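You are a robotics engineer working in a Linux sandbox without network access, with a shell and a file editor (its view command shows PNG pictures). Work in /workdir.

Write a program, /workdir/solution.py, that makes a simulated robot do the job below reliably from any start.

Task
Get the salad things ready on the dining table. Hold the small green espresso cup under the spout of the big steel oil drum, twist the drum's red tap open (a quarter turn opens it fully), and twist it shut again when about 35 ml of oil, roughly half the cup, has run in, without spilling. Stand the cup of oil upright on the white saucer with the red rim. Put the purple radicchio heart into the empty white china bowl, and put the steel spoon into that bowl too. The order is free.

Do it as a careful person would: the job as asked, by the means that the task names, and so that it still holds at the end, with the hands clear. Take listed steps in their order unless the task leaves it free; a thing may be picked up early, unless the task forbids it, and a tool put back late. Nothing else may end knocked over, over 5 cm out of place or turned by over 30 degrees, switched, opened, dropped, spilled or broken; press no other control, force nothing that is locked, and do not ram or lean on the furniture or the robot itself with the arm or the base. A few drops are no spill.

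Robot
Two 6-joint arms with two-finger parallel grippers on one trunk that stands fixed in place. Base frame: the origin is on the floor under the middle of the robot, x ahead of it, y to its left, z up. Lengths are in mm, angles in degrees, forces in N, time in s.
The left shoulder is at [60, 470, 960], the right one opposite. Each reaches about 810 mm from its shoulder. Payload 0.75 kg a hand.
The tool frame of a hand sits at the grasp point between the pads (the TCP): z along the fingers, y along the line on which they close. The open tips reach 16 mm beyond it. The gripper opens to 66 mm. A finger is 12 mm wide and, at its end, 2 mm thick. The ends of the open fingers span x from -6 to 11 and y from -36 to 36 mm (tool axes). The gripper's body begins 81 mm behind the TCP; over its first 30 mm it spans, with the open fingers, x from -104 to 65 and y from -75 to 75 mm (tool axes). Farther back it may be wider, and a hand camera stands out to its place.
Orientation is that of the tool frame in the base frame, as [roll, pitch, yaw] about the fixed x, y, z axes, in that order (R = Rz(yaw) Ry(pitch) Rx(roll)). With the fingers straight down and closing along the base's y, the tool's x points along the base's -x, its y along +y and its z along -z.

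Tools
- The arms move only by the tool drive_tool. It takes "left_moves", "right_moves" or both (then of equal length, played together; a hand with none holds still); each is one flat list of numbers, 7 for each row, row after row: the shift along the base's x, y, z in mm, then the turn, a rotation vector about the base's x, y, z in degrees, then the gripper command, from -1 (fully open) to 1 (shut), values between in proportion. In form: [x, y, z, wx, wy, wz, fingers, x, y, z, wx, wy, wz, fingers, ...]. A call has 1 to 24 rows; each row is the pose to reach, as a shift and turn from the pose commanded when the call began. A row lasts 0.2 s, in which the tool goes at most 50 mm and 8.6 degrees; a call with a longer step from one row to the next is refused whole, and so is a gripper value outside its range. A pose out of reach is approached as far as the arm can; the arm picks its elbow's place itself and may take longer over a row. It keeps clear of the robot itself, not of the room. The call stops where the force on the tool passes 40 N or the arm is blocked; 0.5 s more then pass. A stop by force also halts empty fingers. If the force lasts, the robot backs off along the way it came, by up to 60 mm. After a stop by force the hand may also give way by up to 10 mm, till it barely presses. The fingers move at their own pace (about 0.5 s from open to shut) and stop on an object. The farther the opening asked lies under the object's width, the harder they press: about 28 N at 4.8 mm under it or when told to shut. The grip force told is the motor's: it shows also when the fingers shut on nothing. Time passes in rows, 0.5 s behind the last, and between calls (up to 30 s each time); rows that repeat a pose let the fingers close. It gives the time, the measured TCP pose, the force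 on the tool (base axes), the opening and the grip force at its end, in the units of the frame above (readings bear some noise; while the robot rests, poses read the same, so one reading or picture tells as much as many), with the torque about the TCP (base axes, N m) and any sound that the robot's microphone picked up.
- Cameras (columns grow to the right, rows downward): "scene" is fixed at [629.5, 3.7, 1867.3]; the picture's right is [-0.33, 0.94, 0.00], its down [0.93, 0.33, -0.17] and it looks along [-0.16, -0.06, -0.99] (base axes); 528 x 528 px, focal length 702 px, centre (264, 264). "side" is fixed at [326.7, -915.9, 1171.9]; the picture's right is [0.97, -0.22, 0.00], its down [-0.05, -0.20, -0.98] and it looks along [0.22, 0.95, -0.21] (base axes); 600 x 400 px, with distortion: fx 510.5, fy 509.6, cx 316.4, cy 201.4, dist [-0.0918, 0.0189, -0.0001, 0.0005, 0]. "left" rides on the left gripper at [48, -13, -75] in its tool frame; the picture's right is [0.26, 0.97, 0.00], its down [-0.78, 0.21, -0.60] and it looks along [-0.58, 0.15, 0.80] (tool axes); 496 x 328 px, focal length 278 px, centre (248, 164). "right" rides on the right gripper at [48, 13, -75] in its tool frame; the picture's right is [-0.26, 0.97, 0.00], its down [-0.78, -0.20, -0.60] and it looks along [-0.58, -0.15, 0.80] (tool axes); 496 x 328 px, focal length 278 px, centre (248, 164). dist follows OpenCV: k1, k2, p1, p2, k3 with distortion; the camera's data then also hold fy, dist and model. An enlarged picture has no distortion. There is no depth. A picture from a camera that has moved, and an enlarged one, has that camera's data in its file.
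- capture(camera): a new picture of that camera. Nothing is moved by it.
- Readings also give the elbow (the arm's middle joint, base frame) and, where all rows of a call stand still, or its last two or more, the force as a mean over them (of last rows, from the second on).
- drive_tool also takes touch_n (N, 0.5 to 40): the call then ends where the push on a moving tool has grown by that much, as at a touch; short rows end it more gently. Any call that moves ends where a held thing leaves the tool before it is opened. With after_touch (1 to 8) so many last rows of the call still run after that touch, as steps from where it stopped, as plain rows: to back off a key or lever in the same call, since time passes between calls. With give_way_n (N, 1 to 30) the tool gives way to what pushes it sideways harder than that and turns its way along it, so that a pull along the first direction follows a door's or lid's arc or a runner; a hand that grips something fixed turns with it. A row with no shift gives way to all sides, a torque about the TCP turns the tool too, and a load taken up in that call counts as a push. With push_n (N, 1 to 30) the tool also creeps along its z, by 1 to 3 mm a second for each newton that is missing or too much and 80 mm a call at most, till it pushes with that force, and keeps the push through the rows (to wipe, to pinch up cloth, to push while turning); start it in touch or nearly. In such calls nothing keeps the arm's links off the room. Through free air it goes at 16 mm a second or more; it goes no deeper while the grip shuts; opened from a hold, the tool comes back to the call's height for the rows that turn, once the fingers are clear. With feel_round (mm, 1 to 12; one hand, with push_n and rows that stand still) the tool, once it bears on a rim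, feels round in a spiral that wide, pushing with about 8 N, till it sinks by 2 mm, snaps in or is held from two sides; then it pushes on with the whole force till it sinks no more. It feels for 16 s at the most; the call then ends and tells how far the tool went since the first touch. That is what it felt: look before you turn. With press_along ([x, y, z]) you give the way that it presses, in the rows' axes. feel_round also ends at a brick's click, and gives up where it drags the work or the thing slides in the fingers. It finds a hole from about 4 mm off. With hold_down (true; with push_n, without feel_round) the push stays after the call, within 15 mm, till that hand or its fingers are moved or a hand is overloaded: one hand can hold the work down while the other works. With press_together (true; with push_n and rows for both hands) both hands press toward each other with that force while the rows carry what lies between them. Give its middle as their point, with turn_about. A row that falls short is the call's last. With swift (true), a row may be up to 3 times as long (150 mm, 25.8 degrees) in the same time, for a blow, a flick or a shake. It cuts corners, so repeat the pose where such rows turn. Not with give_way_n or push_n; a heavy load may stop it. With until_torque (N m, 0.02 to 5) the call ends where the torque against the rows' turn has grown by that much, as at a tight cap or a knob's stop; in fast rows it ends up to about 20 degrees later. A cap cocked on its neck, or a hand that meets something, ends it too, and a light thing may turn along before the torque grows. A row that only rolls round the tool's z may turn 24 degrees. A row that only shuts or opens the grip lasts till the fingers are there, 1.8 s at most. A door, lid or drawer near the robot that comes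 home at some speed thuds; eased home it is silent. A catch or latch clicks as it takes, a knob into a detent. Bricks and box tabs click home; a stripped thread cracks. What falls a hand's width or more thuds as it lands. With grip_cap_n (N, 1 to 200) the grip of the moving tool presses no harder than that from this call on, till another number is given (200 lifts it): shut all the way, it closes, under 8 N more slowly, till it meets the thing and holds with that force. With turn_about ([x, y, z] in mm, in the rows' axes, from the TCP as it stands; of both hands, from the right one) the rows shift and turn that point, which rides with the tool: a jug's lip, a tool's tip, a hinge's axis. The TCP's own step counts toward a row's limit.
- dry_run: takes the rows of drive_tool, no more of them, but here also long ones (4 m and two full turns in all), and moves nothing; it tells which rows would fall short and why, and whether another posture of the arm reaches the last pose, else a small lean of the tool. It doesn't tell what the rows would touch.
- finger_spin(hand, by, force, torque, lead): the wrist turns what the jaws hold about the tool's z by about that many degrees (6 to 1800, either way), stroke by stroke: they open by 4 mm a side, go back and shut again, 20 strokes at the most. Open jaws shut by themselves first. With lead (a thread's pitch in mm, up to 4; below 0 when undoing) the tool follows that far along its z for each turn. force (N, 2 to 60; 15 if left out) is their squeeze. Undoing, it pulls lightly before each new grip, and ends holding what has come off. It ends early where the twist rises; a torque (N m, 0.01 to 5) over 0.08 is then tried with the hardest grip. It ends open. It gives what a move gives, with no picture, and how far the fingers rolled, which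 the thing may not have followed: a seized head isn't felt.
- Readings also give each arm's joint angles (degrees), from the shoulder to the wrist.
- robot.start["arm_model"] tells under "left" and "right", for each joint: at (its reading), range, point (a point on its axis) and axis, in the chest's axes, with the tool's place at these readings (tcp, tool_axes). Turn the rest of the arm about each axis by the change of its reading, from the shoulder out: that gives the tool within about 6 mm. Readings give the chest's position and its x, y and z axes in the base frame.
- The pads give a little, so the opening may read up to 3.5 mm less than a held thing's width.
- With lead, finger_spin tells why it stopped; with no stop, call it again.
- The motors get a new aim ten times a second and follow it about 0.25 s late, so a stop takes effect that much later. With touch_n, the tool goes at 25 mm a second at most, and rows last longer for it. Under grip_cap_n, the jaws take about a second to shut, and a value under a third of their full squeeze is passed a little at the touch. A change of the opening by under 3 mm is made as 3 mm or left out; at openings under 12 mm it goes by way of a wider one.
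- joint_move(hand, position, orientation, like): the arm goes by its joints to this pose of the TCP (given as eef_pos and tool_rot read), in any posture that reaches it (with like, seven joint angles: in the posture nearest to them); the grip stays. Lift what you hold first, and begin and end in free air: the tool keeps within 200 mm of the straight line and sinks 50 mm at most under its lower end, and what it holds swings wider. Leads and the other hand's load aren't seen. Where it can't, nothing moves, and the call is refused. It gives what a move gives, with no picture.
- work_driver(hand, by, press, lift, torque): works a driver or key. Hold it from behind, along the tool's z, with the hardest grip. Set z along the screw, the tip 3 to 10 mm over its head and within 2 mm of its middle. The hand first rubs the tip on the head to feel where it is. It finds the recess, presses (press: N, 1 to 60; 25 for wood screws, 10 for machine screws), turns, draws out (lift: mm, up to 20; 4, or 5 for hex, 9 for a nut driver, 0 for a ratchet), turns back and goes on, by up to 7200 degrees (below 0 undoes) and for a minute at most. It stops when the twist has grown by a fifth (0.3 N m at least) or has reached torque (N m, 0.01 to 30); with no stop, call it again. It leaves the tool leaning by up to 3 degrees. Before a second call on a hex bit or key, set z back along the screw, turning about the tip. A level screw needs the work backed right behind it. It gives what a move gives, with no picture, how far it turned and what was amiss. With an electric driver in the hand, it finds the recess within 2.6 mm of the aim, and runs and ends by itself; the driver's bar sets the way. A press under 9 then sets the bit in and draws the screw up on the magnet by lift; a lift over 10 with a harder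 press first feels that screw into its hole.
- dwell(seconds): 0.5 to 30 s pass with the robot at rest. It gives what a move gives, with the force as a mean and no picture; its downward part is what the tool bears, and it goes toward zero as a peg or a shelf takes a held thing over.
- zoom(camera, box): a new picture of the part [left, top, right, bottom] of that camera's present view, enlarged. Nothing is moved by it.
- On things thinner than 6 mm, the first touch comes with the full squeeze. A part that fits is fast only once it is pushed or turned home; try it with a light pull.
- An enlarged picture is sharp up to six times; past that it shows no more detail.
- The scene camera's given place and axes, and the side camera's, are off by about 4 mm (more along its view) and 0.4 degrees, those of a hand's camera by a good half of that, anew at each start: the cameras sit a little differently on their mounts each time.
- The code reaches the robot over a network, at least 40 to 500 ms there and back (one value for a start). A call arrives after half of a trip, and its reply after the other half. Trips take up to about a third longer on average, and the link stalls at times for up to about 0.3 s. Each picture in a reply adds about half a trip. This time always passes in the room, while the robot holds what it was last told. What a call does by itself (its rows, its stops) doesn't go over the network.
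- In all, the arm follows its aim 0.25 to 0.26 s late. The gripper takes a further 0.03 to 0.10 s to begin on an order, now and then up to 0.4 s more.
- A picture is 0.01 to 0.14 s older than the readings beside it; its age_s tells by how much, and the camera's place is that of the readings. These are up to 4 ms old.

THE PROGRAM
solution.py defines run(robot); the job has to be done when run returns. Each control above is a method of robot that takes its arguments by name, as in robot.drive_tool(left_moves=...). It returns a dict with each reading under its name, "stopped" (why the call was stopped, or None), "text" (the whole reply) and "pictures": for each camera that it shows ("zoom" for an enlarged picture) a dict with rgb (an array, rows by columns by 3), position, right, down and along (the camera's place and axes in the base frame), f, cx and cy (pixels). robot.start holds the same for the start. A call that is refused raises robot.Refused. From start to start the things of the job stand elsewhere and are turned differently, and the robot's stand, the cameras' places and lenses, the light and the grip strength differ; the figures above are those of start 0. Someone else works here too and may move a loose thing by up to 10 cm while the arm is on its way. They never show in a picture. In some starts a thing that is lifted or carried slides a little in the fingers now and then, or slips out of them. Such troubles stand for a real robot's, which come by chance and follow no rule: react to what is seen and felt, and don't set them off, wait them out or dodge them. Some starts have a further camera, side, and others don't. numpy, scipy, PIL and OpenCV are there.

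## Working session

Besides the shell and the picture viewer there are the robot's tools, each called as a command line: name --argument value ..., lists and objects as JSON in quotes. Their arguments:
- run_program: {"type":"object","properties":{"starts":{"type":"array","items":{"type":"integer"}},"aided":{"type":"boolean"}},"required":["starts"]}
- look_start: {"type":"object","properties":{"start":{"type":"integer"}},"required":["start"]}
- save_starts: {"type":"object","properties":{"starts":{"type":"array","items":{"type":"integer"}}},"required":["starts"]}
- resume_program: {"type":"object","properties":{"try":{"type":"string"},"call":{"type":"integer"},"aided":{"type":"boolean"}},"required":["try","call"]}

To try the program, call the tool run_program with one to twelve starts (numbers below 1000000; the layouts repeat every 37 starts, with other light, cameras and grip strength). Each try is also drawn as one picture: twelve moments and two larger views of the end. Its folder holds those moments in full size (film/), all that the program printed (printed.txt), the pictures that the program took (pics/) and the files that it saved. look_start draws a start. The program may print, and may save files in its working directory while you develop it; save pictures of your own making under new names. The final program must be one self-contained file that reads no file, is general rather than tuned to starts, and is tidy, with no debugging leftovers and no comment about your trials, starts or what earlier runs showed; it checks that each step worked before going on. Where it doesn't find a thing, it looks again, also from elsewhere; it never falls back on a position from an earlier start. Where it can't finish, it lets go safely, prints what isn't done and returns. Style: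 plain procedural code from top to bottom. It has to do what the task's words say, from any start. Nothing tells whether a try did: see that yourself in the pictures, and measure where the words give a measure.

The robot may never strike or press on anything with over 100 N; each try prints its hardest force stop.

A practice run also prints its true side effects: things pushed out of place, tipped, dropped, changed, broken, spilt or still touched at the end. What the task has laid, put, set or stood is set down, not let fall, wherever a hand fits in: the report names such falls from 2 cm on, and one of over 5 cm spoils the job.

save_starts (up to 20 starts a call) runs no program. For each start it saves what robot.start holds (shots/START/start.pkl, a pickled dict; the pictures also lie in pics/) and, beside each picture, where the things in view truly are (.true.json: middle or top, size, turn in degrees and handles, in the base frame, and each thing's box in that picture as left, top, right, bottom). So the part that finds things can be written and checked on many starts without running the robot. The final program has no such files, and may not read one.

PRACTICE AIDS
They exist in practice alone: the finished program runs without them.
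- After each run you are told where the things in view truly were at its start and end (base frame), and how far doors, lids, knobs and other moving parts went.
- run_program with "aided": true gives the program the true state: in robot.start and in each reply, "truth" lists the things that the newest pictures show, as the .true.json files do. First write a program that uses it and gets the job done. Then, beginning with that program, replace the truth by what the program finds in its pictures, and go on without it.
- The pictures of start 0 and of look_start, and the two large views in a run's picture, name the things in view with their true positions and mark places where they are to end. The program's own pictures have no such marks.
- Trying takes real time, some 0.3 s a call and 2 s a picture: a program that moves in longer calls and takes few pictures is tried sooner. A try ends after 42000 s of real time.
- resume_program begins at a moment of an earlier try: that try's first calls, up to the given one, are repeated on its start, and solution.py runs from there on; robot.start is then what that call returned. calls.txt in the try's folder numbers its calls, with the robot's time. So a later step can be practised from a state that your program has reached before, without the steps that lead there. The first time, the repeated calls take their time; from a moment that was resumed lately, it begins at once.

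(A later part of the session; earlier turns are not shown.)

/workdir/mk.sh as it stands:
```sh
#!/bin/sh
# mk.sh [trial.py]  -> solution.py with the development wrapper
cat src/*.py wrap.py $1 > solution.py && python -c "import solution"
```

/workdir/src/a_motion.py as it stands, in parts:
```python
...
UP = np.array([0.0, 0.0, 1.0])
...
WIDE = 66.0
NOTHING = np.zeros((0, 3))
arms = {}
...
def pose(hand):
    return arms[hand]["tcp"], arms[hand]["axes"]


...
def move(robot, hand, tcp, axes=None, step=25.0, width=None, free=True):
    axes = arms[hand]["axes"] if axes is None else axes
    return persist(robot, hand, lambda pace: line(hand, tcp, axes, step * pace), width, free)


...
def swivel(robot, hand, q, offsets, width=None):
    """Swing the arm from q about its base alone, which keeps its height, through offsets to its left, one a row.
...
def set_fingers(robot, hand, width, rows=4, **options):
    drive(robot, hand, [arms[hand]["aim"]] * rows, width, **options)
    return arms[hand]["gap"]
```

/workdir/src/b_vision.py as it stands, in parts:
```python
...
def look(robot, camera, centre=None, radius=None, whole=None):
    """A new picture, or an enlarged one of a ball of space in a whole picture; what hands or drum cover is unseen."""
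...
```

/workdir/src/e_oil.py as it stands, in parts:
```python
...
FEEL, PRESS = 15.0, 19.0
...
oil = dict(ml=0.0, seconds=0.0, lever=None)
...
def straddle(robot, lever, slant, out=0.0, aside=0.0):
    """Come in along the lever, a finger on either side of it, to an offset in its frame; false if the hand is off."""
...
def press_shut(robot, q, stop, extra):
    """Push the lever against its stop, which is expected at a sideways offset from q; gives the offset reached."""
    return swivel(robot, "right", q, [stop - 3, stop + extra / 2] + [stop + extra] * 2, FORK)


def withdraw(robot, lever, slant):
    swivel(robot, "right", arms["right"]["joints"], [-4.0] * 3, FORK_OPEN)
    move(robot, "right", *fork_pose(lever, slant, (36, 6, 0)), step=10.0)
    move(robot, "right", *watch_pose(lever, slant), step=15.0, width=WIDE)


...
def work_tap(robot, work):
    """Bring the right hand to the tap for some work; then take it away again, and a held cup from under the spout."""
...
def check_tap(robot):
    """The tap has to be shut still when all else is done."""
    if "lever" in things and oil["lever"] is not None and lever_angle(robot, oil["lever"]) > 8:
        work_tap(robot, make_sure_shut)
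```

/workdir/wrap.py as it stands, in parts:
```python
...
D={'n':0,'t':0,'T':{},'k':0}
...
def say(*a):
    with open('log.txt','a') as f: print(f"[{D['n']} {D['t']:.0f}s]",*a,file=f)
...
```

```bash
cd /workdir; cat src/d_handle.py; cat wrap.py; cat brief.sh; cat tr9.py; cat tr7.py
```

```text
# Handling

LOOKOUTS = (("right", 45.0), ("right", 22.0), ("left", -48.0))
SPOON = np.vstack([SPOON_HEAD[::4] + [0, 0, 3], [[63, 0, -4]], np.linspace([26, 0, 6], [-94, 0, -7], 13)])

# The grip force, the least and the most opening of a good hold, and the shape that the hand then carries.
# A spoon that rolls onto its edge is held well, though the fingers then read as shut.
HOLDS = {"spoon": (20.0, -5.0, 12.0, SPOON), "radicchio": (6.0, 42.0, 64.5, RADICCHIO[::5]),
         "cup": (15.0, 50.5, 57.0, CUP_BODY[::3])}


def holding(hand):
    arm = arms[hand]
    return len(arm["load"]) > 0 and arm["gap"] > arm["held_gap"] - 18


def find(robot, name):
    """Look for a thing where it last was, then all over the table: from above, and failing that from the hands."""
    last = things.pop(name, None)
    if last is not None and seen_from_above(robot, name, last):
        return
    free = [hand for hand in arms if not holding(hand)]
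    for hand in free:
        park(robot, hand)
    if any(seen_from_above(robot, name, x) for x, _ in search_table(look(robot, "scene"), name)):
        return
    for hand, heading in [lookout for lookout in LOOKOUTS if lookout[0] in free]:
        travel(robot, hand, arm_joints(hand, SHOULDER[hand] + 430 * level(heading) + 50 * UP, tool_axes(heading, 90.0)))
        picture = look(robot, hand)
        x, quality = next(search_table(picture, name))
        park(robot, hand)
        if seen_from_above(robot, name, x):
            return
        if quality > MODELS[name]["sure"]:
            things[name] = upright(x[:3], handle_yaw(picture, x) if name == "cup" else x[3])
            return
    raise Unfinished(f"the {name} was not found")


def survey(robot, names):
    """Note where these things stand now; false if one is missing."""
    for name in names:
        try:
            find(robot, name)
        except Unfinished:
            continue
    return all(name in things for name in names)


def carried(tcp, axes, before, after):
    """A tool pose moved along with a thing."""
    return placed(local(tcp, before), after), axes_of(after) @ axes_of(before).T @ axes


def back_away(robot, hand, by):
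    tcp, axes = pose(hand)
    return move(robot, hand, tcp + by * way_out(axes), free=False)


def view_pose(tcp, axes, x, z, pitch=0.0):
    """A pose from which to look at a grasp: pitched about the closing line, with the grasp point at x, z in its frame."""
    axes = axes @ euler("Y", pitch)
    return tcp - axes @ [x, 0, z], axes


def close_in(robot, hand, name, tcp, axes, views):
    """Look at a thing from each view in turn; gives the planned grasp as the arm must read it.

    The scene camera has to confirm the thing's place, or a move of it would pass for an error of the arm.
    """
    seen = things[name]
    first, first_axes = view_pose(tcp, axes, *views[0])
    travel(robot, hand, arm_joints(hand, first + 45 * way_out(first_axes), first_axes))
    for view, reach in zip(views, (45.0, 15.0)):
        if not move(robot, hand, *view_pose(*carried(tcp, axes, things[name], seen), *view), width=WIDE):
            return None
        seen, quality = find_near(look(robot, hand), CLOSE_UPS[name], seen, reach)
        if quality < CLOSE_UPS[name]["sure"] or (view is views[0] and not has_stayed(robot, name)):
            return None
    return carried(tcp, axes, things[name], seen)


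def touch_down(robot, hand, depth):
    """Sink by up to depth until the hand, or what it holds, bears on something; then ease off."""
    tcp, axes = pose(hand)
    for sunk in np.arange(8.0, depth + 8.0, 6.0):
        before = arms[hand]["tcp"][2]
        moved = follow(robot, hand, line(hand, tcp - sunk * UP, axes, 3.0), free=False)
        if not moved or (sunk > 8 and arms[hand]["tcp"][2] > max(tcp[2] - sunk + 5.5, before - 2.5)):
            follow(robot, hand, [arms[hand]["joints"]] * 2, free=False)
            return True
    return False


def grip(robot, hand, name, tcp, axes):
    """Shut the fingers on a thing at a planned grasp; if the opening fits, it becomes the hand's load."""
    arm = arms[hand]
    force, least, most, shape = HOLDS[name]
    if not least < set_fingers(robot, hand, 0.0, 8, grip_cap_n=force) < most:
        return False
    arm.update(load=(placed(shape, things.pop(name)) - tcp) @ axes, held_gap=arm["gap"],
               bias=(arm["tcp"] - tcp, axes.T @ arm["axes"]))
    return True


def as_read(hand, tcp, axes):
    """What the arm must read to be at a true pose, going by what it read when it gripped its load."""
    shift, twist = arms[hand]["bias"]
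    return tcp + shift, axes @ twist


def let_go(robot, hand, width=WIDE, by=70.0):
    set_fingers(robot, hand, width)
    arms[hand]["load"] = NOTHING
    back_away(robot, hand, by)


def put_down(robot, hand):
    """Set down what the hand still holds, where it is, and take the hand away."""
    if holding(hand):
        touch_down(robot, hand, 250.0)
    let_go(robot, hand)
    park(robot, hand)


# The spoon and the radicchio

SPOON_OPENING = 34.0
SPOON_VIEW = (-78.0, 105.0)


def radicchio_grasp():
    """The radicchio barely fits between the fingers, and it pops out unless their tips get past its middle."""
    radicchio = things["radicchio"]

    def grasp(heading, dip, roll, short, high):
        axes = tool_axes(heading, dip, roll)
        return radicchio[:3] - short[..., None] * axes[..., 2] + high[..., None] * UP, axes

    def cost(heading, dip, roll, short, high):
        tcp, axes = grasp(heading, dip, roll, short, high)
        width = 2 * length(axes[..., 1] @ axes_of(radicchio) * RADICCHIO_RADII)
        crowd = sum(crowding(spread(hand_points(WIDE), tcp - back * axes[..., 2], axes), ["radicchio"], 15.0)
                    for back in (0, 50))
        return (crowd + strain("right", tcp - 0.5 * short[..., None] * axes[..., 2], axes)
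                + 25 * np.maximum(width - 59.5, 0) ** 2 + 4 * short ** 2 + 4 * high ** 2
                + 0.02 * (roll ** 2 + (dip - 60) ** 2))

    bearing = heading_of(radicchio[:3] - SHOULDER["right"])
    return grasp(*best_of(cost, [(bearing - 60, bearing + 60), (20, 80), (-40, 40), (0, 16), (0, 8)])[0])


def pick_radicchio(robot):
    tcp, axes = radicchio_grasp()
    goal = close_in(robot, "right", "radicchio", tcp, axes, [(-8, 58), (-3, 26)])
    return goal and move(robot, "right", *goal, step=8.0, free=False) and grip(robot, "right", "radicchio", tcp, axes)


def spoon_grasp():
    """The spoon is taken by its neck, near its centre of mass, so that it is least apt to swing in the fingers."""
    spoon = things["spoon"]

    def grasp(along, lean, sideways, flip):
        axes = euler("ZXY", spoon[3] + 180.0 * (flip > 0), sideways, 180 + lean)
        return placed([0, 0, 4], spoon) + along[..., None] * level(spoon[3]) - 5 * axes[..., 2], axes

    def cost(along, lean, sideways, flip):
        tcp, axes = grasp(along, lean, sideways, flip)
        return (crowding(spread(hand_points(SPOON_OPENING), tcp, axes), ["spoon"]) + strain("right", tcp + 30 * UP, axes)
                + strain("right", tcp + 10 * unit((tcp - SHOULDER["right"]) * [1, 1, 0]), axes)
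                + strain("right", *view_pose(tcp, axes, *SPOON_VIEW)) + 0.003 * arm_joints("right", tcp, axes)[..., 6] ** 2
                + (along - 9) ** 2 + 0.1 * lean ** 2 + 0.3 * sideways ** 2)

    return grasp(*best_of(cost, [(-30, 14), (-45, 45), (-35, 35), (-1, 1)])[0])


def spoon_view(tcp, axes):
    """The camera looks down as steeply as the reach allows: at a grazing angle it misjudges the distance."""
    pitches = np.arange(0.0, 55.0, 2.0)
    tcps, frames = view_pose(tcp, axes, *SPOON_VIEW, pitches)
    cost = (strain("right", tcps + 45 * way_out(frames), frames) + crowding(spread(hand_points(WIDE), tcps, frames))
            + 500 * np.maximum(frames[:, 2] @ [-0.6, 0, 0.8], -0.9))
    return (*SPOON_VIEW, pitches[cost.argmin()])


def pick_spoon(robot):
    """The fingertips go down to the table, and stay there as they close even if the hand leans to one side."""
    tcp, axes = spoon_grasp()
    goal = close_in(robot, "right", "spoon", tcp, axes, [spoon_view(tcp, axes)])
    return (goal and move(robot, "right", goal[0] + 35 * UP, goal[1], width=SPOON_OPENING)
            and move(robot, "right", goal[0] + 10 * UP, goal[1], step=10.0, free=False) and touch_down(robot, "right", 32.0)
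            and move(robot, "right", pose("right")[0] - 9 * abs(axes[2, 1]) * UP, width=SPOON_OPENING - 18, free=False)
            and grip(robot, "right", "spoon", tcp, axes))


def place_in_bowl(name, width):
    """The pose that holds the load lowest in the bowl, its heavy end first, with the hand clear of everything.

    The load would be inside even if it had swung down, and the spoon's handle is kept out of the radicchio's way.
    """
    load, bowl, radicchio = arms["right"]["load"], things["bowl"], things.get("radicchio")
    kept_free = np.inf if radicchio is None else radicchio[:2] - 70 * unit(radicchio[:2] - SHOULDER["right"][:2])

    def release(heading, dip, roll, x, y, z):
        axes = tool_axes(heading, dip, roll)
        return bowl[:3] + np.stack([x, y, z], -1) - axes @ load.mean(0), axes

    def cost(heading, dip, roll, x, y, z):
        tcp, axes = release(heading, dip, roll, x, y, z)
        held, read = spread(load, tcp, axes), as_read("right", tcp, axes)
        return (4 * crowding(spread(hand_points(width), tcp, axes), room=13.0) + strain("right", *read)
                + 0.4 * np.maximum(48 - arm_joints("right", *read)[..., 3], 0) ** 2
                + 20 * crowding(held, room=3.0) + 10 * crowding(held + 25 * way_out(axes)[:, None], room=5.0)
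                + 0.2 * np.maximum(length((tcp + 100 * axes[..., 2] - bowl[:3])[:, :2]) - 60, 0) ** 2 * (name == "spoon")
                + 0.1 * (x ** 2 + y ** 2) + 0.002 * roll ** 2 + 0.4 * (z + 54) ** 2 + 6 * z
                + 0.1 * np.maximum(160 - length(held[:, -1, :2] - kept_free), 0) ** 2
                + 3 * held[:, :10, 2].mean(-1) * (name == "spoon"))

    bearing = heading_of(bowl[:3] - SHOULDER["right"])
    bounds = [(bearing - 50, bearing + 50), (15, 90), (-170, 170), (-55, 55), (-55, 55), (-65, 15)]
    return release(*best_of(cost, bounds)[0])


def lower_into_bowl(robot, name, width):
    """Carry the load over the bowl, make sure that the bowl is still there, and lower the load into it."""
    for _ in range(3):
        if not (back_away(robot, "right", 60.0) and holding("right")):
            return False
        bowl = things["bowl"]
        tcp, axes = as_read("right", *place_in_bowl(name, width))
        if not (travel(robot, "right", arm_joints("right", tcp + 85 * way_out(axes), axes)) and holding("right")):
            return False
        find(robot, "bowl")
        if length(things["bowl"][:3] - bowl[:3]) < 8:
            arrived = move(robot, "right", tcp + 20 * UP, axes, step=12.0, free=False)
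            touch_down(robot, "right", 18.0)
            return arrived
    return False


def lies_in_bowl(robot, name):
    find(robot, "bowl")
    bowl, model = things["bowl"], MODELS[name]
    picture = look(robot, "scene", bowl[:3], 170.0)
    picture["seen"] &= behind(picture, placed(ring(76, -7), bowl))
    slopes, sunk = ((10, 22, 34), 24) if name == "spoon" else ((0,), 40)
    guesses = [np.r_[bowl[:3] - sunk * UP, yaw, slope * level(yaw + 90)[:2]] for yaw in model["yaws"] for slope in slopes]
    x = search(picture, model, guesses, 70.0, 1.2, -UP)
    x, quality = fit(picture, model, x, x, [5, 5, 0.1, 10, 5, 5])
    if quality > 0.26:
        things[name] = x
    return quality > 0.26


def put_in_bowl(robot, name):
    pick, width = (pick_spoon, SPOON_OPENING) if name == "spoon" else (pick_radicchio, WIDE)
    for _ in range(8):
        find(robot, name)
        picked = pick(robot)
        if picked and not lower_into_bowl(robot, name, width) and holding("right"):
            touch_down(robot, "right", 250.0)
        let_go(robot, "right", width, 85.0)
        park(robot, "right")
        if picked and lies_in_bowl(robot, name):
            return
    raise Unfinished(f"the {name} could not be held")


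# ---- development wrapper ----
import traceback, time as _time
from PIL import Image
np.set_printoptions(precision=1,suppress=True,linewidth=220)
NAMES={'cup':'espresso cup','saucer':'saucer','radicchio':'radicchio heart','bowl':'china bowl','spoon':'spoon','lever':'oil tap'}
D={'n':0,'t':0,'T':{},'k':0}
def true_pose(n):
    t=D['T'].get(NAMES[n])
    if t is None: return None
    c=np.array(t['centre'],float); yaw=t.get('yaw',0)
    if n=='cup': c=c-11*level(yaw)
    if n=='saucer': c[2]=803
    if n=='bowl': c[2]=864
    if n=='radicchio': yaw+=90
    if n=='lever': c=np.array([*t['pivot'][:2],904.]); yaw=225+t['now']
    return np.r_[c,wrap(yaw),t.get('tilt',0),0]
def say(*a):
    with open('log.txt','a') as f: print(f"[{D['n']} {D['t']:.0f}s]",*a,file=f)
class Proxy:
    def __init__(s,r): s.r=r; s.start=D['start']=r.start; s.Refused=r.Refused; s.note(r.start)
    def note(s,rep):
        D['t']=rep.get('clock',D['t'])
        if 'left_force' in rep: D['rep']=rep
        for t in rep.get('truth') or []: D['T'][t['name']]=t
    def __getattr__(s,k):
        def f(**kw):
            D['n']+=1
            try: rep=getattr(s.r,k)(**kw)
            except s.Refused as e: say('REFUSED',k,str(e)[:300]); raise
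            s.note(rep)
            if rep.get('stopped'): say('STOPPED',k,rep['stopped'])
            if 'out of reach' in rep.get('text',''): say('SHORT',[l for l in rep['text'].split('\n') if 'out of reach' in l])
            if k in ('drive_tool','dry_run','joint_move'):
                with open('text.txt','a') as f: f.write(f"[{D['n']}] {rep.get('text')}\n")
            for key in rep:
                if 'sound' in key and rep[key]: say('SOUND',rep[key])
            return rep
        return f
def overlay(tag,p,model,x,size=260):
    rad=size_of(model)+20
    v=facing(p,x[:3],rad,2*rad/size); im=np.clip(v['rgb'],0,255).astype(np.uint8); im[~v['seen']]=im[~v['seen']]//2+np.uint8([0,0,70])
    for a in project(v,placed(contour(v,model,x)[0],x)): cv2.circle(im,(int(a.real),int(a.imag)),1,(0,255,255),-1)
    D['k']+=1; Image.fromarray(cv2.resize(im,(size,size))).save(f"o{D['n']:03d}_{D['k']:02d}_{tag}.png")
def hook(name,after):
    f=globals()[name]
    def g(*a,**k):
        r=f(*a,**k); after(r,*a,**k); return r
    globals()[name]=g
def diff(x,n):
    t=true_pose(n)
    return '' if t is None else f'true {t[:5]} err {x[:3]-t[:3]}'
def _near(r,p,m,*a,**k):
    n=([n for n in MODELS if MODELS[n]['shade']==m['shade'].split()[-1] and n!='saucer']+['cup'])[0]; say('near',n,r[0],f'q{r[1]:.2f}',diff(r[0],n)); overlay(n,p,m,r[0])
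hook('find_near',_near)
def _table(r,p,n,c,reach,grain):
    if reach<400 or r[1]<.5: say('top',n,r[0][:4],f'q{r[1]:.2f}',diff(r[0],n))
    if reach<400 and r[1]<.8: overlay('top'+n,p,MODELS[n],r[0])
hook('find_on_table',_table)
def hdr(axes): return Rotation.from_matrix(axes).as_euler('ZYZ',degrees=True)-[0,90,0]
def _follow(r,robot,hand,path,*a,**k):
    t,R=arm_pose(hand,path[-1]); A=arms[hand]
    say(' ',hand[0],len(path),'at',A['tcp'],hdr(A['axes']).round(),'err',A['tcp']-t,f"rot {length(turn_of(A['axes']@R.T)):.1f} gap {A['gap']:.1f}",'q',A['joints'].round()[[0,1,3,4,5,6]],'F',np.round(D['rep'][hand+'_force']),'sag',A['sag'][[1,3]],'' if r else 'STOP')
hook('follow',_follow)
hook('grip',lambda r,robot,hand,n,*a: say('grip',n,r,arms[hand]['gap'],'bias',arms[hand].get('bias',[0])[0]))
hook('touch_down',lambda r,*a: say('touch',r))
hook('lies_in_bowl',lambda r,robot,n: say('in bowl',n,r,things.get(n),D['T'].get(NAMES[n])))
hook('stands_on_saucer',lambda r,robot: say('on saucer',r,things.get('cup'),D['T'].get(NAMES['cup'])))
hook('straddle',lambda r,*a: say('straddle',r))
hook('has_stayed',lambda r,robot,n: say('stayed',n,r))
hook('rear_up',lambda r,*a: say('REAR UP'))
hook('lever_angle',lambda r,*a: say('lever angle',round(r,1)))
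hook('turn_cup',lambda r,*a: say('TURNED CUP'))
hook('fit',lambda r,p,m,x,g,doubt,*a: say('bowlfit',r[0],f'q{r[1]:.2f}') if list(doubt)==[5,5,0.1,10,5,5] else None)
hook('fork_slant',lambda r: say('slant',r))
def _oil(r,p,cup):
    e=local(p['position'],cup)-25*UP
    say('OIL',round(r,1),cup,f'elev {np.degrees(np.arctan2(e[2],length(e[:2]))):.0f}',D['T'].get(NAMES['cup'])); overlay('oil',p,CUP_RIM,cup,400); keep('oil',p)
hook('oil_in',_oil)
hook('twist_tap',lambda r,robot,lv,sl,h: say('twist',h,r))
hook('feel_lever',lambda r,*a: say('felt',r,'scene',things['lever'],'true',true_pose('lever')))
hook('cup_is_off',lambda r,*a: say('cup is off',r,local(true_pose('cup')[:3],true_pose('lever')) if true_pose('cup') is not None else ''))
def _swivel(r,robot,hand,q,offs,*a):
    A=arms[hand]; say('  swivel',hand[0],np.array(offs),f'-> {r:.1f}','at',A['tcp'],f"gap {A['gap']:.1f}",'dq',(A['joints']-q).round(2).tolist(),'F',np.round(D['rep'][hand+'_force']),'tap',(D['T'].get('oil tap') or {}).get('now'),(D['T'].get('oil tap') or {}).get('pivot'))
hook('swivel',_swivel)
_run=run
def run(robot):
    try: (globals().get('trial') or _run)(Proxy(robot))
    except Exception: say(traceback.format_exc()); print('CRASH',traceback.format_exc()[-300:])
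    say('end')
import pickle
def dump(tag):
    pickle.dump((arms,things,D['start'],oil),open(f"state_{D['n']:03d}_{tag}.pkl",'wb'))
def restore(robot,path):
    import glob
    f=glob.glob('/workdir/runs/'+path+'*.pkl')[0]
    a,t,s,o=pickle.load(open(f,'rb')); oil.update(o); arms.update(a); things.update(t); robot.start=D['start']=s; D['n']=int(f.split('state_')[1][:3])
for _n in ('survey','put_in_bowl','pick_cup','stand_beside_spout','hold_under_spout','work_tap','fill_cup','feel_lever','measure_oil'):
    if _n in globals(): hook(_n,lambda r,*a,_n=_n,**k: dump(_n))
def keep(tag,p):
    pickle.dump((p,dict(D['T']),dict(things),{h:dict(arms[h]) for h in arms}),open(f"k{D['n']:03d}_{tag}.pkl",'wb'))
#!/bin/sh
# brief.sh RUN  -> key lines of each start's log
for d in runs/$1_start*; do echo "== $d"; grep -vE "STOPPED" $d/log.txt | grep -E "OIL|grip|STOP|SHORT|REFUSED|in bowl .* False|on saucer False|straddle False|twist .* False|felt None|REAR UP|TURNED|near spoon|Traceback" | sed -E "s/\{'name.*//; s/OIL ([0-9.]+) .*elev/OIL \1 elev/; s/near spoon .* q/near spoon q/; s/true \[[^]]*\] //" | cut -c1-110 | tr '\n' ';' | sed 's/;/; /g'; echo; done

_done=set(); _rng=np.random.default_rng(5)
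def shift(name,hand):
    if name in _done or name not in things: return
    _done.add(name); x=things[name]; best=None
    size={'bowl':100,'saucer':58,'spoon':45}.get(name,32)
    for k in range(14):
        v=_rng.uniform(55,100)*level(_rng.uniform(0,360)); p=x[:3]+v
        c=crowding(np.r_[p[:2],815]+ring(size,0),[name],10.0)+np.maximum(length(p[:2]-SHOULDER[hand][:2])-700,0)**2+1000*(np.abs(local(p,things['lever'])[:2]-[110,110])>[190,340]).any()
        if best is None or c<best[0]: best=(c,v)
    things[name]=x+np.r_[best[1],0,0,0]; say('SHIFTED',name,best)
def before(fn,name,hand):
    f=globals()[fn]
    def g(*a,**k):
        shift(name,hand); return f(*a,**k)
    globals()[fn]=g
before('pick_spoon','spoon','right'); before('pick_radicchio','radicchio','right'); before('lower_into_bowl','bowl','right'); before('centre_over_saucer','saucer','left')
_find=find
def find(robot,name):
    import inspect
    _find(robot,name)
    if name=='cup' and inspect.stack()[1].function=='pick_cup': shift('cup','left')
def trial(robot):
    global _rng
    _rng=np.random.default_rng(int(abs(robot.start['left_eef_pos'][0])*10)); _run(robot)

def trial(robot):
    _run(robot); say('POUR OUT', oil, D['T'].get('espresso cup'))
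    things.pop('saucer',None); find(robot,'saucer'); s=things['saucer'][:3]; things.pop('saucer')
    seen_from_above(robot,'cup',s+21*UP); c=things['cup']
    off=np.abs(wrap(c[3]-heading_of(c[:3]-SHOULDER['left'])-SKEWS))
    k=(skew_costs(c[:3],['cup'])+3*np.maximum(np.minimum(off-42,154-off),0)**2).argmin()
    if not take_cup(robot,*cup_grasp(c[:3],SKEWS[k])): print('no pour'); return
    lift_cup(robot,90.); t,R=pose('left'); p=placed([150,60,0],things['lever']); move(robot,'left',np.r_[p[:2],t[2]],R,step=8.)
    q=arms['left']['joints']; follow(robot,'left',[q+[0,0,0,0,0,0,k] for k in np.arange(5,170,5)*(1 if q[6]<0 else -1)]); robot.dwell(seconds=10)
    print('read',round(oil['ml'],1))
```

```bash
cd /workdir; cat > tr10.py <<'EOF'

_done=set()
_measure=measure_oil
def measure_oil(robot,lever):
    r=_measure(robot,lever)
    if 'drop' not in _done:
        _done.add('drop'); say('FAULT: cup let go'); set_fingers(robot,'left',WIDE); arms['left']['load']=NOTHING
    return r
def _ajar(robot,slant):
    lever=oil['lever']; withdraw(robot,lever,slant); straddle(robot,lever,slant)
    q=arms['right']['joints']; stop=press_shut(robot,q,4.0,FEEL); swivel(robot,'right',q,stop+np.r_[-4,-20,-30,-30,-30,-16,-16])
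    move(robot,'right',pose('right')[0]+40*UP,step=10.)
_check=check_tap
def check_tap(robot):
    say('FAULT: tap ajar'); work_tap(robot,_ajar); say('ajar',D['T'].get('oil tap')); _check(robot); look(robot,'scene'); say('after',D['T'].get('oil tap'))
EOF
./mk.sh tr10.py; python -c "print([s%37 for s in (119,120,121,122)])"
```

```text
[8, 9, 10, 11]
```

run_program --starts '[119,120,121,122]' --aided true

```text
start 119: the program ran to its end; ended at 560 s after 289 calls; force stops 0; side effects: spilled 59 ml, which were soaked up; picture: runs/047_start119/film.png
truly, at the start (base frame, mm): espresso cup middle [446.0, 131.0, 816.0], turned 132.0 degrees; saucer middle [363.0, 17.0, 797.0], turned -13.0 degrees; radicchio heart middle [658.0, -35.0, 816.0], turned 135.0 degrees; china bowl middle [700.0, -219.0, 829.0], turned 135.0 degrees; spoon middle [494.0, -99.0, 799.0], turned -167.0 degrees; oil tap middle [592.0, 54.0, 904.0], turned to 0.0 degrees (shut 0.0, open 90.0)
truly, at the end (base frame, mm): espresso cup middle [371.0, 22.0, 824.0], turned 91.0 degrees; saucer middle [363.0, 17.0, 797.0], turned -13.0 degrees; radicchio heart middle [697.0, -258.0, 827.0], turned 136.0 degrees; china bowl middle [695.0, -224.0, 829.0], turned 135.0 degrees; spoon middle [708.0, -186.0, 846.0], turned -118.0 degrees; oil drum middle [717.0, 181.0, 1032.0], turned -44.0 degrees
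truly, parts that move: oil tap turns from 0 (shut) to 90 (open) degrees: 0 at the start, 0 to 10 on the way, 0 at the end

start 120: the program ran to its end; ended at 571 s after 298 calls; force stops 0; side effects: spilled 74 ml, which were soaked up; picture: runs/047_start120/film.png
truly, at the start (base frame, mm): espresso cup middle [410.0, 139.0, 816.0], turned -52.0 degrees; saucer middle [443.0, -16.0, 797.0], turned 17.0 degrees; radicchio heart middle [658.0, -35.0, 816.0], turned 135.0 degrees; china bowl middle [700.0, -219.0, 829.0], turned 135.0 degrees; spoon middle [548.0, -139.0, 799.0], turned -119.0 degrees; oil tap middle [592.0, 54.0, 904.0], turned to 0.0 degrees (shut 0.0, open 90.0)
truly, at the end (base frame, mm): espresso cup middle [444.0, -30.0, 824.0], turned -88.0 degrees; saucer middle [443.0, -16.0, 797.0], turned 17.0 degrees; radicchio heart middle [664.0, -205.0, 841.0], turned 79.0 degrees; china bowl middle [700.0, -220.0, 829.0], turned 135.0 degrees; spoon middle [723.0, -254.0, 840.0], turned 133.0 degrees; oil drum middle [718.0, 184.0, 1032.0], turned -44.0 degrees; oil tap middle [593.0, 56.0, 904.0], turned to 0.0 degrees (shut 0.0, open 90.0)
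truly, parts that move: oil tap turns from 0 (shut) to 90 (open) degrees: 0 at the start, 0 to 11.7 on the way, 0 at the end

start 121: the program ran to its end; ended at 524 s after 294 calls; force stops 0; side effects: spilled 14 ml, which were soaked up; picture: runs/047_start121/film.png
truly, at the start (base frame, mm): espresso cup middle [460.0, 205.0, 816.0], turned 135.0 degrees; saucer middle [379.0, 65.0, 797.0], turned -64.0 degrees; radicchio heart middle [658.0, 35.0, 816.0], turned 135.0 degrees; china bowl middle [700.0, -148.0, 829.0], turned 135.0 degrees; spoon middle [487.0, 2.0, 799.0], turned 53.0 degrees; oil tap middle [592.0, 125.0, 904.0], turned to 0.0 degrees (shut 0.0, open 90.0)
truly, at the end (base frame, mm): espresso cup middle [378.0, 74.0, 824.0], turned 93.0 degrees; saucer middle [379.0, 65.0, 797.0], turned -64.0 degrees; radicchio heart middle [674.0, -132.0, 828.0], turned 115.0 degrees; china bowl middle [702.0, -154.0, 829.0], turned 129.0 degrees; spoon middle [710.0, -195.0, 845.0], turned 98.0 degrees; oil tap middle [595.0, 123.0, 904.0], turned to 7.2 degrees (shut 0.0, open 90.0); oil drum middle [718.0, 251.0, 1032.0], turned -45.0 degrees; oil drum lid middle [743.0, 276.0, 1214.0], turned -45.0 degrees
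truly, parts that move: oil tap turns from 0 (shut) to 90 (open) degrees: 0 at the start, 0 to 7.2 on the way, 7.2 at the end

start 122: the program ran to its end; ended at 503 s after 287 calls; force stops 0; side effects: spilled 97 ml, which were soaked up; picture: runs/047_start122/film.png
truly, at the start (base frame, mm): espresso cup middle [460.0, 134.0, 816.0], turned 135.0 degrees; saucer middle [368.0, 43.0, 797.0], turned -31.0 degrees; radicchio heart middle [658.0, -35.0, 816.0], turned 135.0 degrees; china bowl middle [700.0, -219.0, 829.0], turned 135.0 degrees; spoon middle [512.0, -98.0, 799.0], turned -179.0 degrees; oil tap middle [592.0, 54.0, 904.0], turned to 0.0 degrees (shut 0.0, open 90.0)
truly, at the end (base frame, mm): espresso cup middle [375.0, 51.0, 824.0], turned 97.0 degrees; saucer middle [368.0, 43.0, 797.0], turned -31.0 degrees; radicchio heart middle [670.0, -236.0, 821.0], turned -115.0 degrees; china bowl middle [696.0, -222.0, 829.0], turned 135.0 degrees; spoon middle [734.0, -202.0, 845.0], turned -127.0 degrees; oil drum middle [718.0, 183.0, 1032.0], turned -44.0 degrees
truly, parts that move: oil tap turns from 0 (shut) to 90 (open) degrees: 0 at the start, 0 to 14.3 on the way, 0 at the end
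```

```bash
cd /workdir; for d in runs/047_start*; do echo "== $d"; cat $d/printed.txt; grep -E "FAULT|OIL|grip cup|lever angle|ajar|after|twist|cup is off|Traceback" $d/log.txt | sed -E "s/\{'name.*'now'/ now/; s/\{'name.*//" | cut -c1-120; done
```

```text
== runs/047_start119
[78 136s] grip cup True 51.7 bias [ -8.6 -10.7  -6.2]
[90 161s] grip cup True 51.7 bias [-7.8 -3.3 -7.6]
[100 177s] cup is off False [  7.3  -6.6 -84. ]
[105 192s] cup is off False [  5.7  -6.5 -83. ]
[119 215s] cup is off False [  5.   -5.8 -82. ]
[124 226s] twist 8 True
[128 232s] lever angle 0.3
[130 232s] OIL 10.9 [594.6  65.6 826.5   0.   -0.3  -0.9] elev 46 
[130 232s] FAULT: cup let go
[152 276s] grip cup True 51.7 bias [-3.3 -3.9 -8.8]
[165 305s] grip cup True 51.7 bias [-2.4 -3.9 -8.8]
[175 323s] cup is off False [  3.9  -4.9 -83. ]
[180 338s] cup is off False [  2.5  -4.9 -82. ]
[194 360s] cup is off False [  2.5  -4.9 -82. ]
[199 372s] twist 11 True
[203 378s] lever angle 0.3
[205 378s] OIL 22.2 [598.4  66.3 826.3   0.    0.6  -0.2] elev 47 
[206 378s] cup is off False [  3.2  -5.6 -81. ]
[210 391s] twist 11 True
[214 398s] lever angle 0.3
[216 398s] OIL 34.3 [598.8  66.4 826.1   0.    0.5  -0.7] elev 46 
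[247 459s] FAULT: tap ajar
[266 509s] ajar  now: 10.0, 'shut_open': [0.0, 90.0]}
[267 509s] lever angle 10.6
[275 532s] lever angle 10.6
[283 547s] lever angle 0.3
[289 560s] after  now: 0.0, 'shut_open': [0.0, 90.0]}
== runs/047_start120
[86 154s] grip cup True 51.9 bias [ 4.  36.4 -8.4]
[96 176s] grip cup True 51.5 bias [ 6.1 31.8 -5.9]
[105 191s] cup is off False [  3.   -8.8 -84. ]
[110 207s] cup is off False [  1.5  -8.8 -82. ]
[124 229s] cup is off False [  0.8  -8.1 -82. ]
[131 243s] twist 8 True
[135 249s] lever angle 1.5
[137 249s] OIL 11.2 [591.7  70.9 827.9  -0.    1.1   1.4] elev 47 
[137 249s] FAULT: cup let go
[159 293s] grip cup True 51.3 bias [10.4 33.9 -1.6]
[173 322s] grip cup True 51.5 bias [10.5 33.4 -1.8]
[183 339s] cup is off False [  4.2  -7.7 -83. ]
[188 355s] cup is off False [  3.5  -8.4 -83. ]
[202 376s] cup is off False [  2.8  -7.7 -82. ]
[208 389s] twist 11 True
[212 396s] lever angle -0.1
[214 396s] OIL 24.7 [590.1  70.9 827.6   0.    2.2   2.5] elev 48 
[215 396s] cup is off False [  2.8  -9.1 -81. ]
[220 409s] twist 8 True
[224 416s] lever angle 0.2
[226 416s] OIL 34.7 [590.3  71.2 827.7   0.    2.2   2.4] elev 48 
[257 471s] FAULT: tap ajar
[275 520s] ajar  now: 11.7, 'shut_open': [0.0, 90.0]}
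[276 520s] lever angle 11.3
[284 543s] lever angle 11.2
[292 558s] lever angle -1.0
[298 571s] after  now: 0.0, 'shut_open': [0.0, 90.0]}
== runs/047_start121
[99 165s] grip cup True 52.1 bias [ 3.8 10.7 -1.4]
[110 187s] grip cup True 52.1 bias [ 5.4 11.   2.1]
[119 201s] cup is off False [  3.9  -6.7 -85. ]
[125 218s] cup is off False [  2.5  -6.7 -83. ]
[138 236s] cup is off False [  1.8  -6.  -83. ]
[145 248s] twist 8 True
[149 255s] lever angle 0.0
[151 255s] OIL 10.9 [593.5 148.4 825.6  -0.    1.1  -1. ] elev 47 
[151 255s] FAULT: cup let go
[173 295s] grip cup True 52.1 bias [7.7 7.5 2.1]
[187 322s] grip cup True 52.1 bias [ 7.9 10.3  1.2]
[197 339s] cup is off False [  3.1  -7.3 -84. ]
[203 356s] cup is off False [  3.1  -7.3 -83. ]
[217 376s] cup is off False [  2.3  -6.6 -82. ]
[222 388s] twist 11 True
[226 394s] lever angle 0.0
[228 394s] OIL 23.0 [593.6 147.4 825.6  -0.    1.2  -0.1] elev 47 
[229 394s] cup is off False [  2.3  -6.6 -82. ]
[237 410s] twist 10 True
[241 416s] lever angle -0.0
[243 416s] OIL 33.8 [593.3 146.2 826.7   0.    0.2  -0. ] elev 47 
[274 475s] FAULT: tap ajar
[292 523s] ajar  now: 7.2, 'shut_open': [0.0, 90.0]}
[293 523s] lever angle 7.4
[294 523s] after  now: 7.2, 'shut_open': [0.0, 90.0]}
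== runs/047_start122
[75 116s] grip cup True 51.6 bias [ 8.2 -3.3 -3.8]
[86 137s] grip cup True 51.6 bias [ 8.1 -2.  -3.9]
[95 151s] cup is off False [  5.4  -4.9 -86. ]
[100 166s] cup is off False [  4.6  -4.2 -84. ]
[113 184s] cup is off False [  3.1  -4.1 -83. ]
[120 196s] twist 8 True
[124 202s] lever angle 0.8
[126 202s] OIL 10.6 [589.4  73.4 811.7  -0.   -2.   -1.6] elev 48 
[126 202s] FAULT: cup let go
[148 242s] grip cup True 51.4 bias [ 9.5 -5.7 -2.6]
[162 270s] grip cup True 52.1 bias [ 9.2 -3.1  0.7]
[170 282s] cup is off False [  6.9  -6.8 -85. ]
[175 297s] cup is off False [  6.8  -6.7 -83. ]
[188 316s] cup is off False [  6.1  -6.  -82. ]
[194 328s] twist 12 True
[198 334s] lever angle 0.5
[200 334s] OIL 27.1 [587.7  73.8 812.4  -0.   -3.9  -2.9] elev 45 
[201 334s] cup is off False [  6.1  -6.  -82. ]
[206 345s] twist 5 True
[210 351s] lever angle 0.7
[212 351s] OIL 34.7 [587.5  72.  814.2   0.   -4.7  -2.8] elev 45 
[243 407s] FAULT: tap ajar
[262 454s] ajar  now: 14.3, 'shut_open': [0.0, 90.0]}
[263 454s] lever angle 14.0
[271 476s] lever angle 14.6
[281 491s] lever angle 0.1
[287 503s] after  now: 0.0, 'shut_open': [0.0, 90.0]}
```

```bash
cd /workdir; for d in runs/04[0-7]_start*; do grep -h "lever angle" $d/log.txt | awk '{printf "%s ", $NF}'; echo " <- $d"; done | awk '{m=0; for(i=1;i<=NF-2;i++) if($i>m) m=$i; if(m>1.9) print}'; cat runs/04[0-6]_start*/log.txt | grep "lever angle" | awk '{print $NF}' | sort -n | awk '{a[NR]=$1} END{print NR, a[1], a[int(NR*.05)], a[int(NR*.5)], a[int(NR*.95)], a[NR]}'
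```

```text
0.3 0.3 0.3 10.6 10.6 0.3  <- runs/047_start119
1.5 -0.1 0.2 11.3 11.2 -1.0  <- runs/047_start120
0.0 0.0 -0.0 7.4  <- runs/047_start121
0.8 0.5 0.7 14.0 14.6 0.1  <- runs/047_start122
82 -0.1 0.0 0.5 1.3 1.6
```

View /workdir/runs/047_start120/film.png

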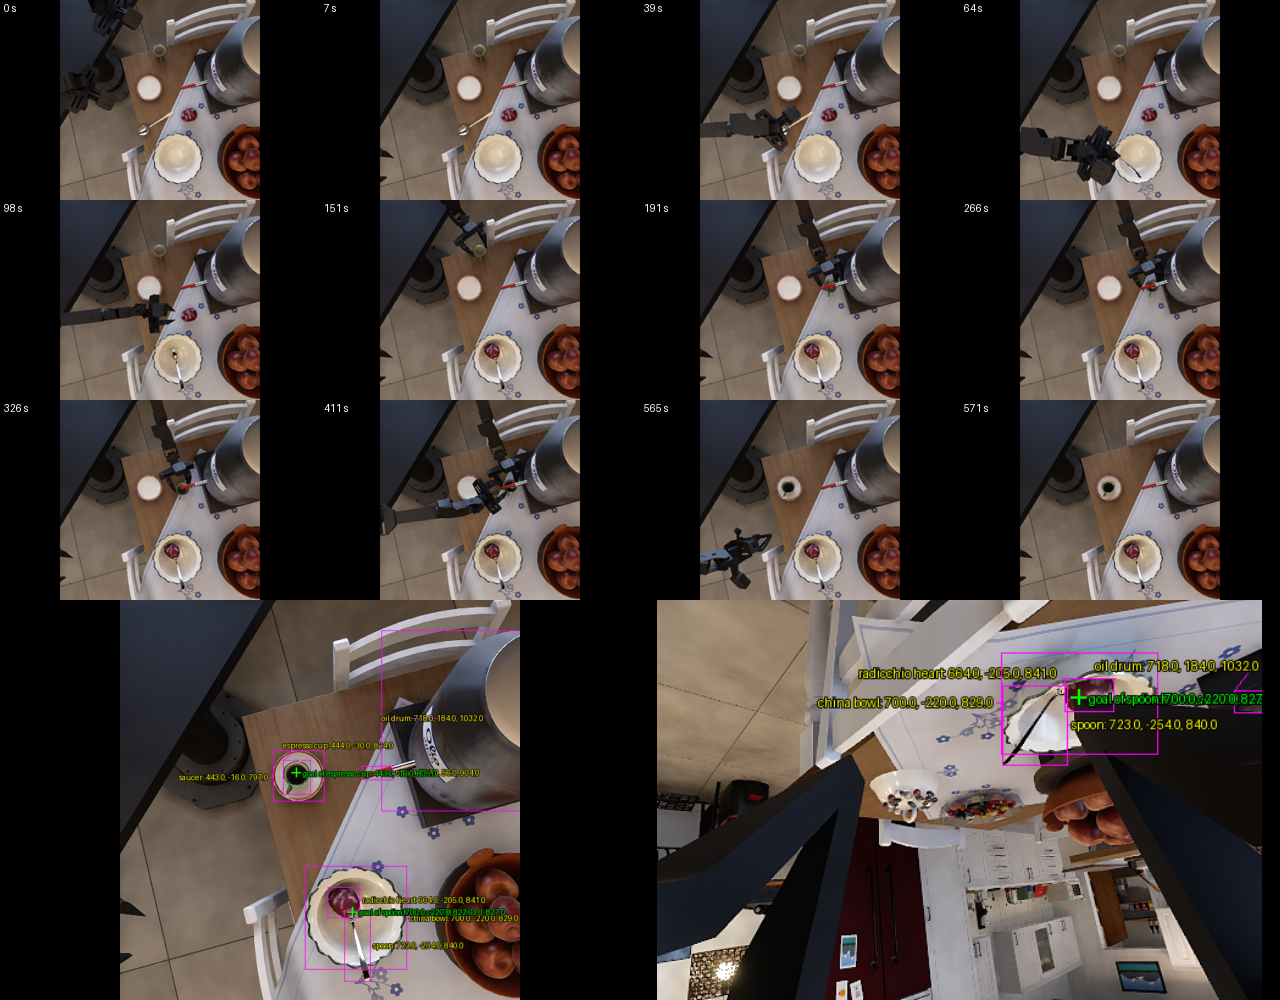

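```bash
cd /workdir; sed -i 's/lever_angle(robot, oil\["lever"\]) > 8:/lever_angle(robot, oil["lever"]) > 3:/' src/e_oil.py; tail -5 src/e_oil.py; ./mk.sh; python -c "print([s%37 for s in range(123,135)])"
```

```text
def check_tap(robot):
    """The tap has to be shut still when all else is done."""
    if "lever" in things and oil["lever"] is not None and lever_angle(robot, oil["lever"]) > 3:
        work_tap(robot, make_sure_shut)
[12, 13, 14, 15, 16, 17, 18, 19, 20, 21, 22, 23]
```

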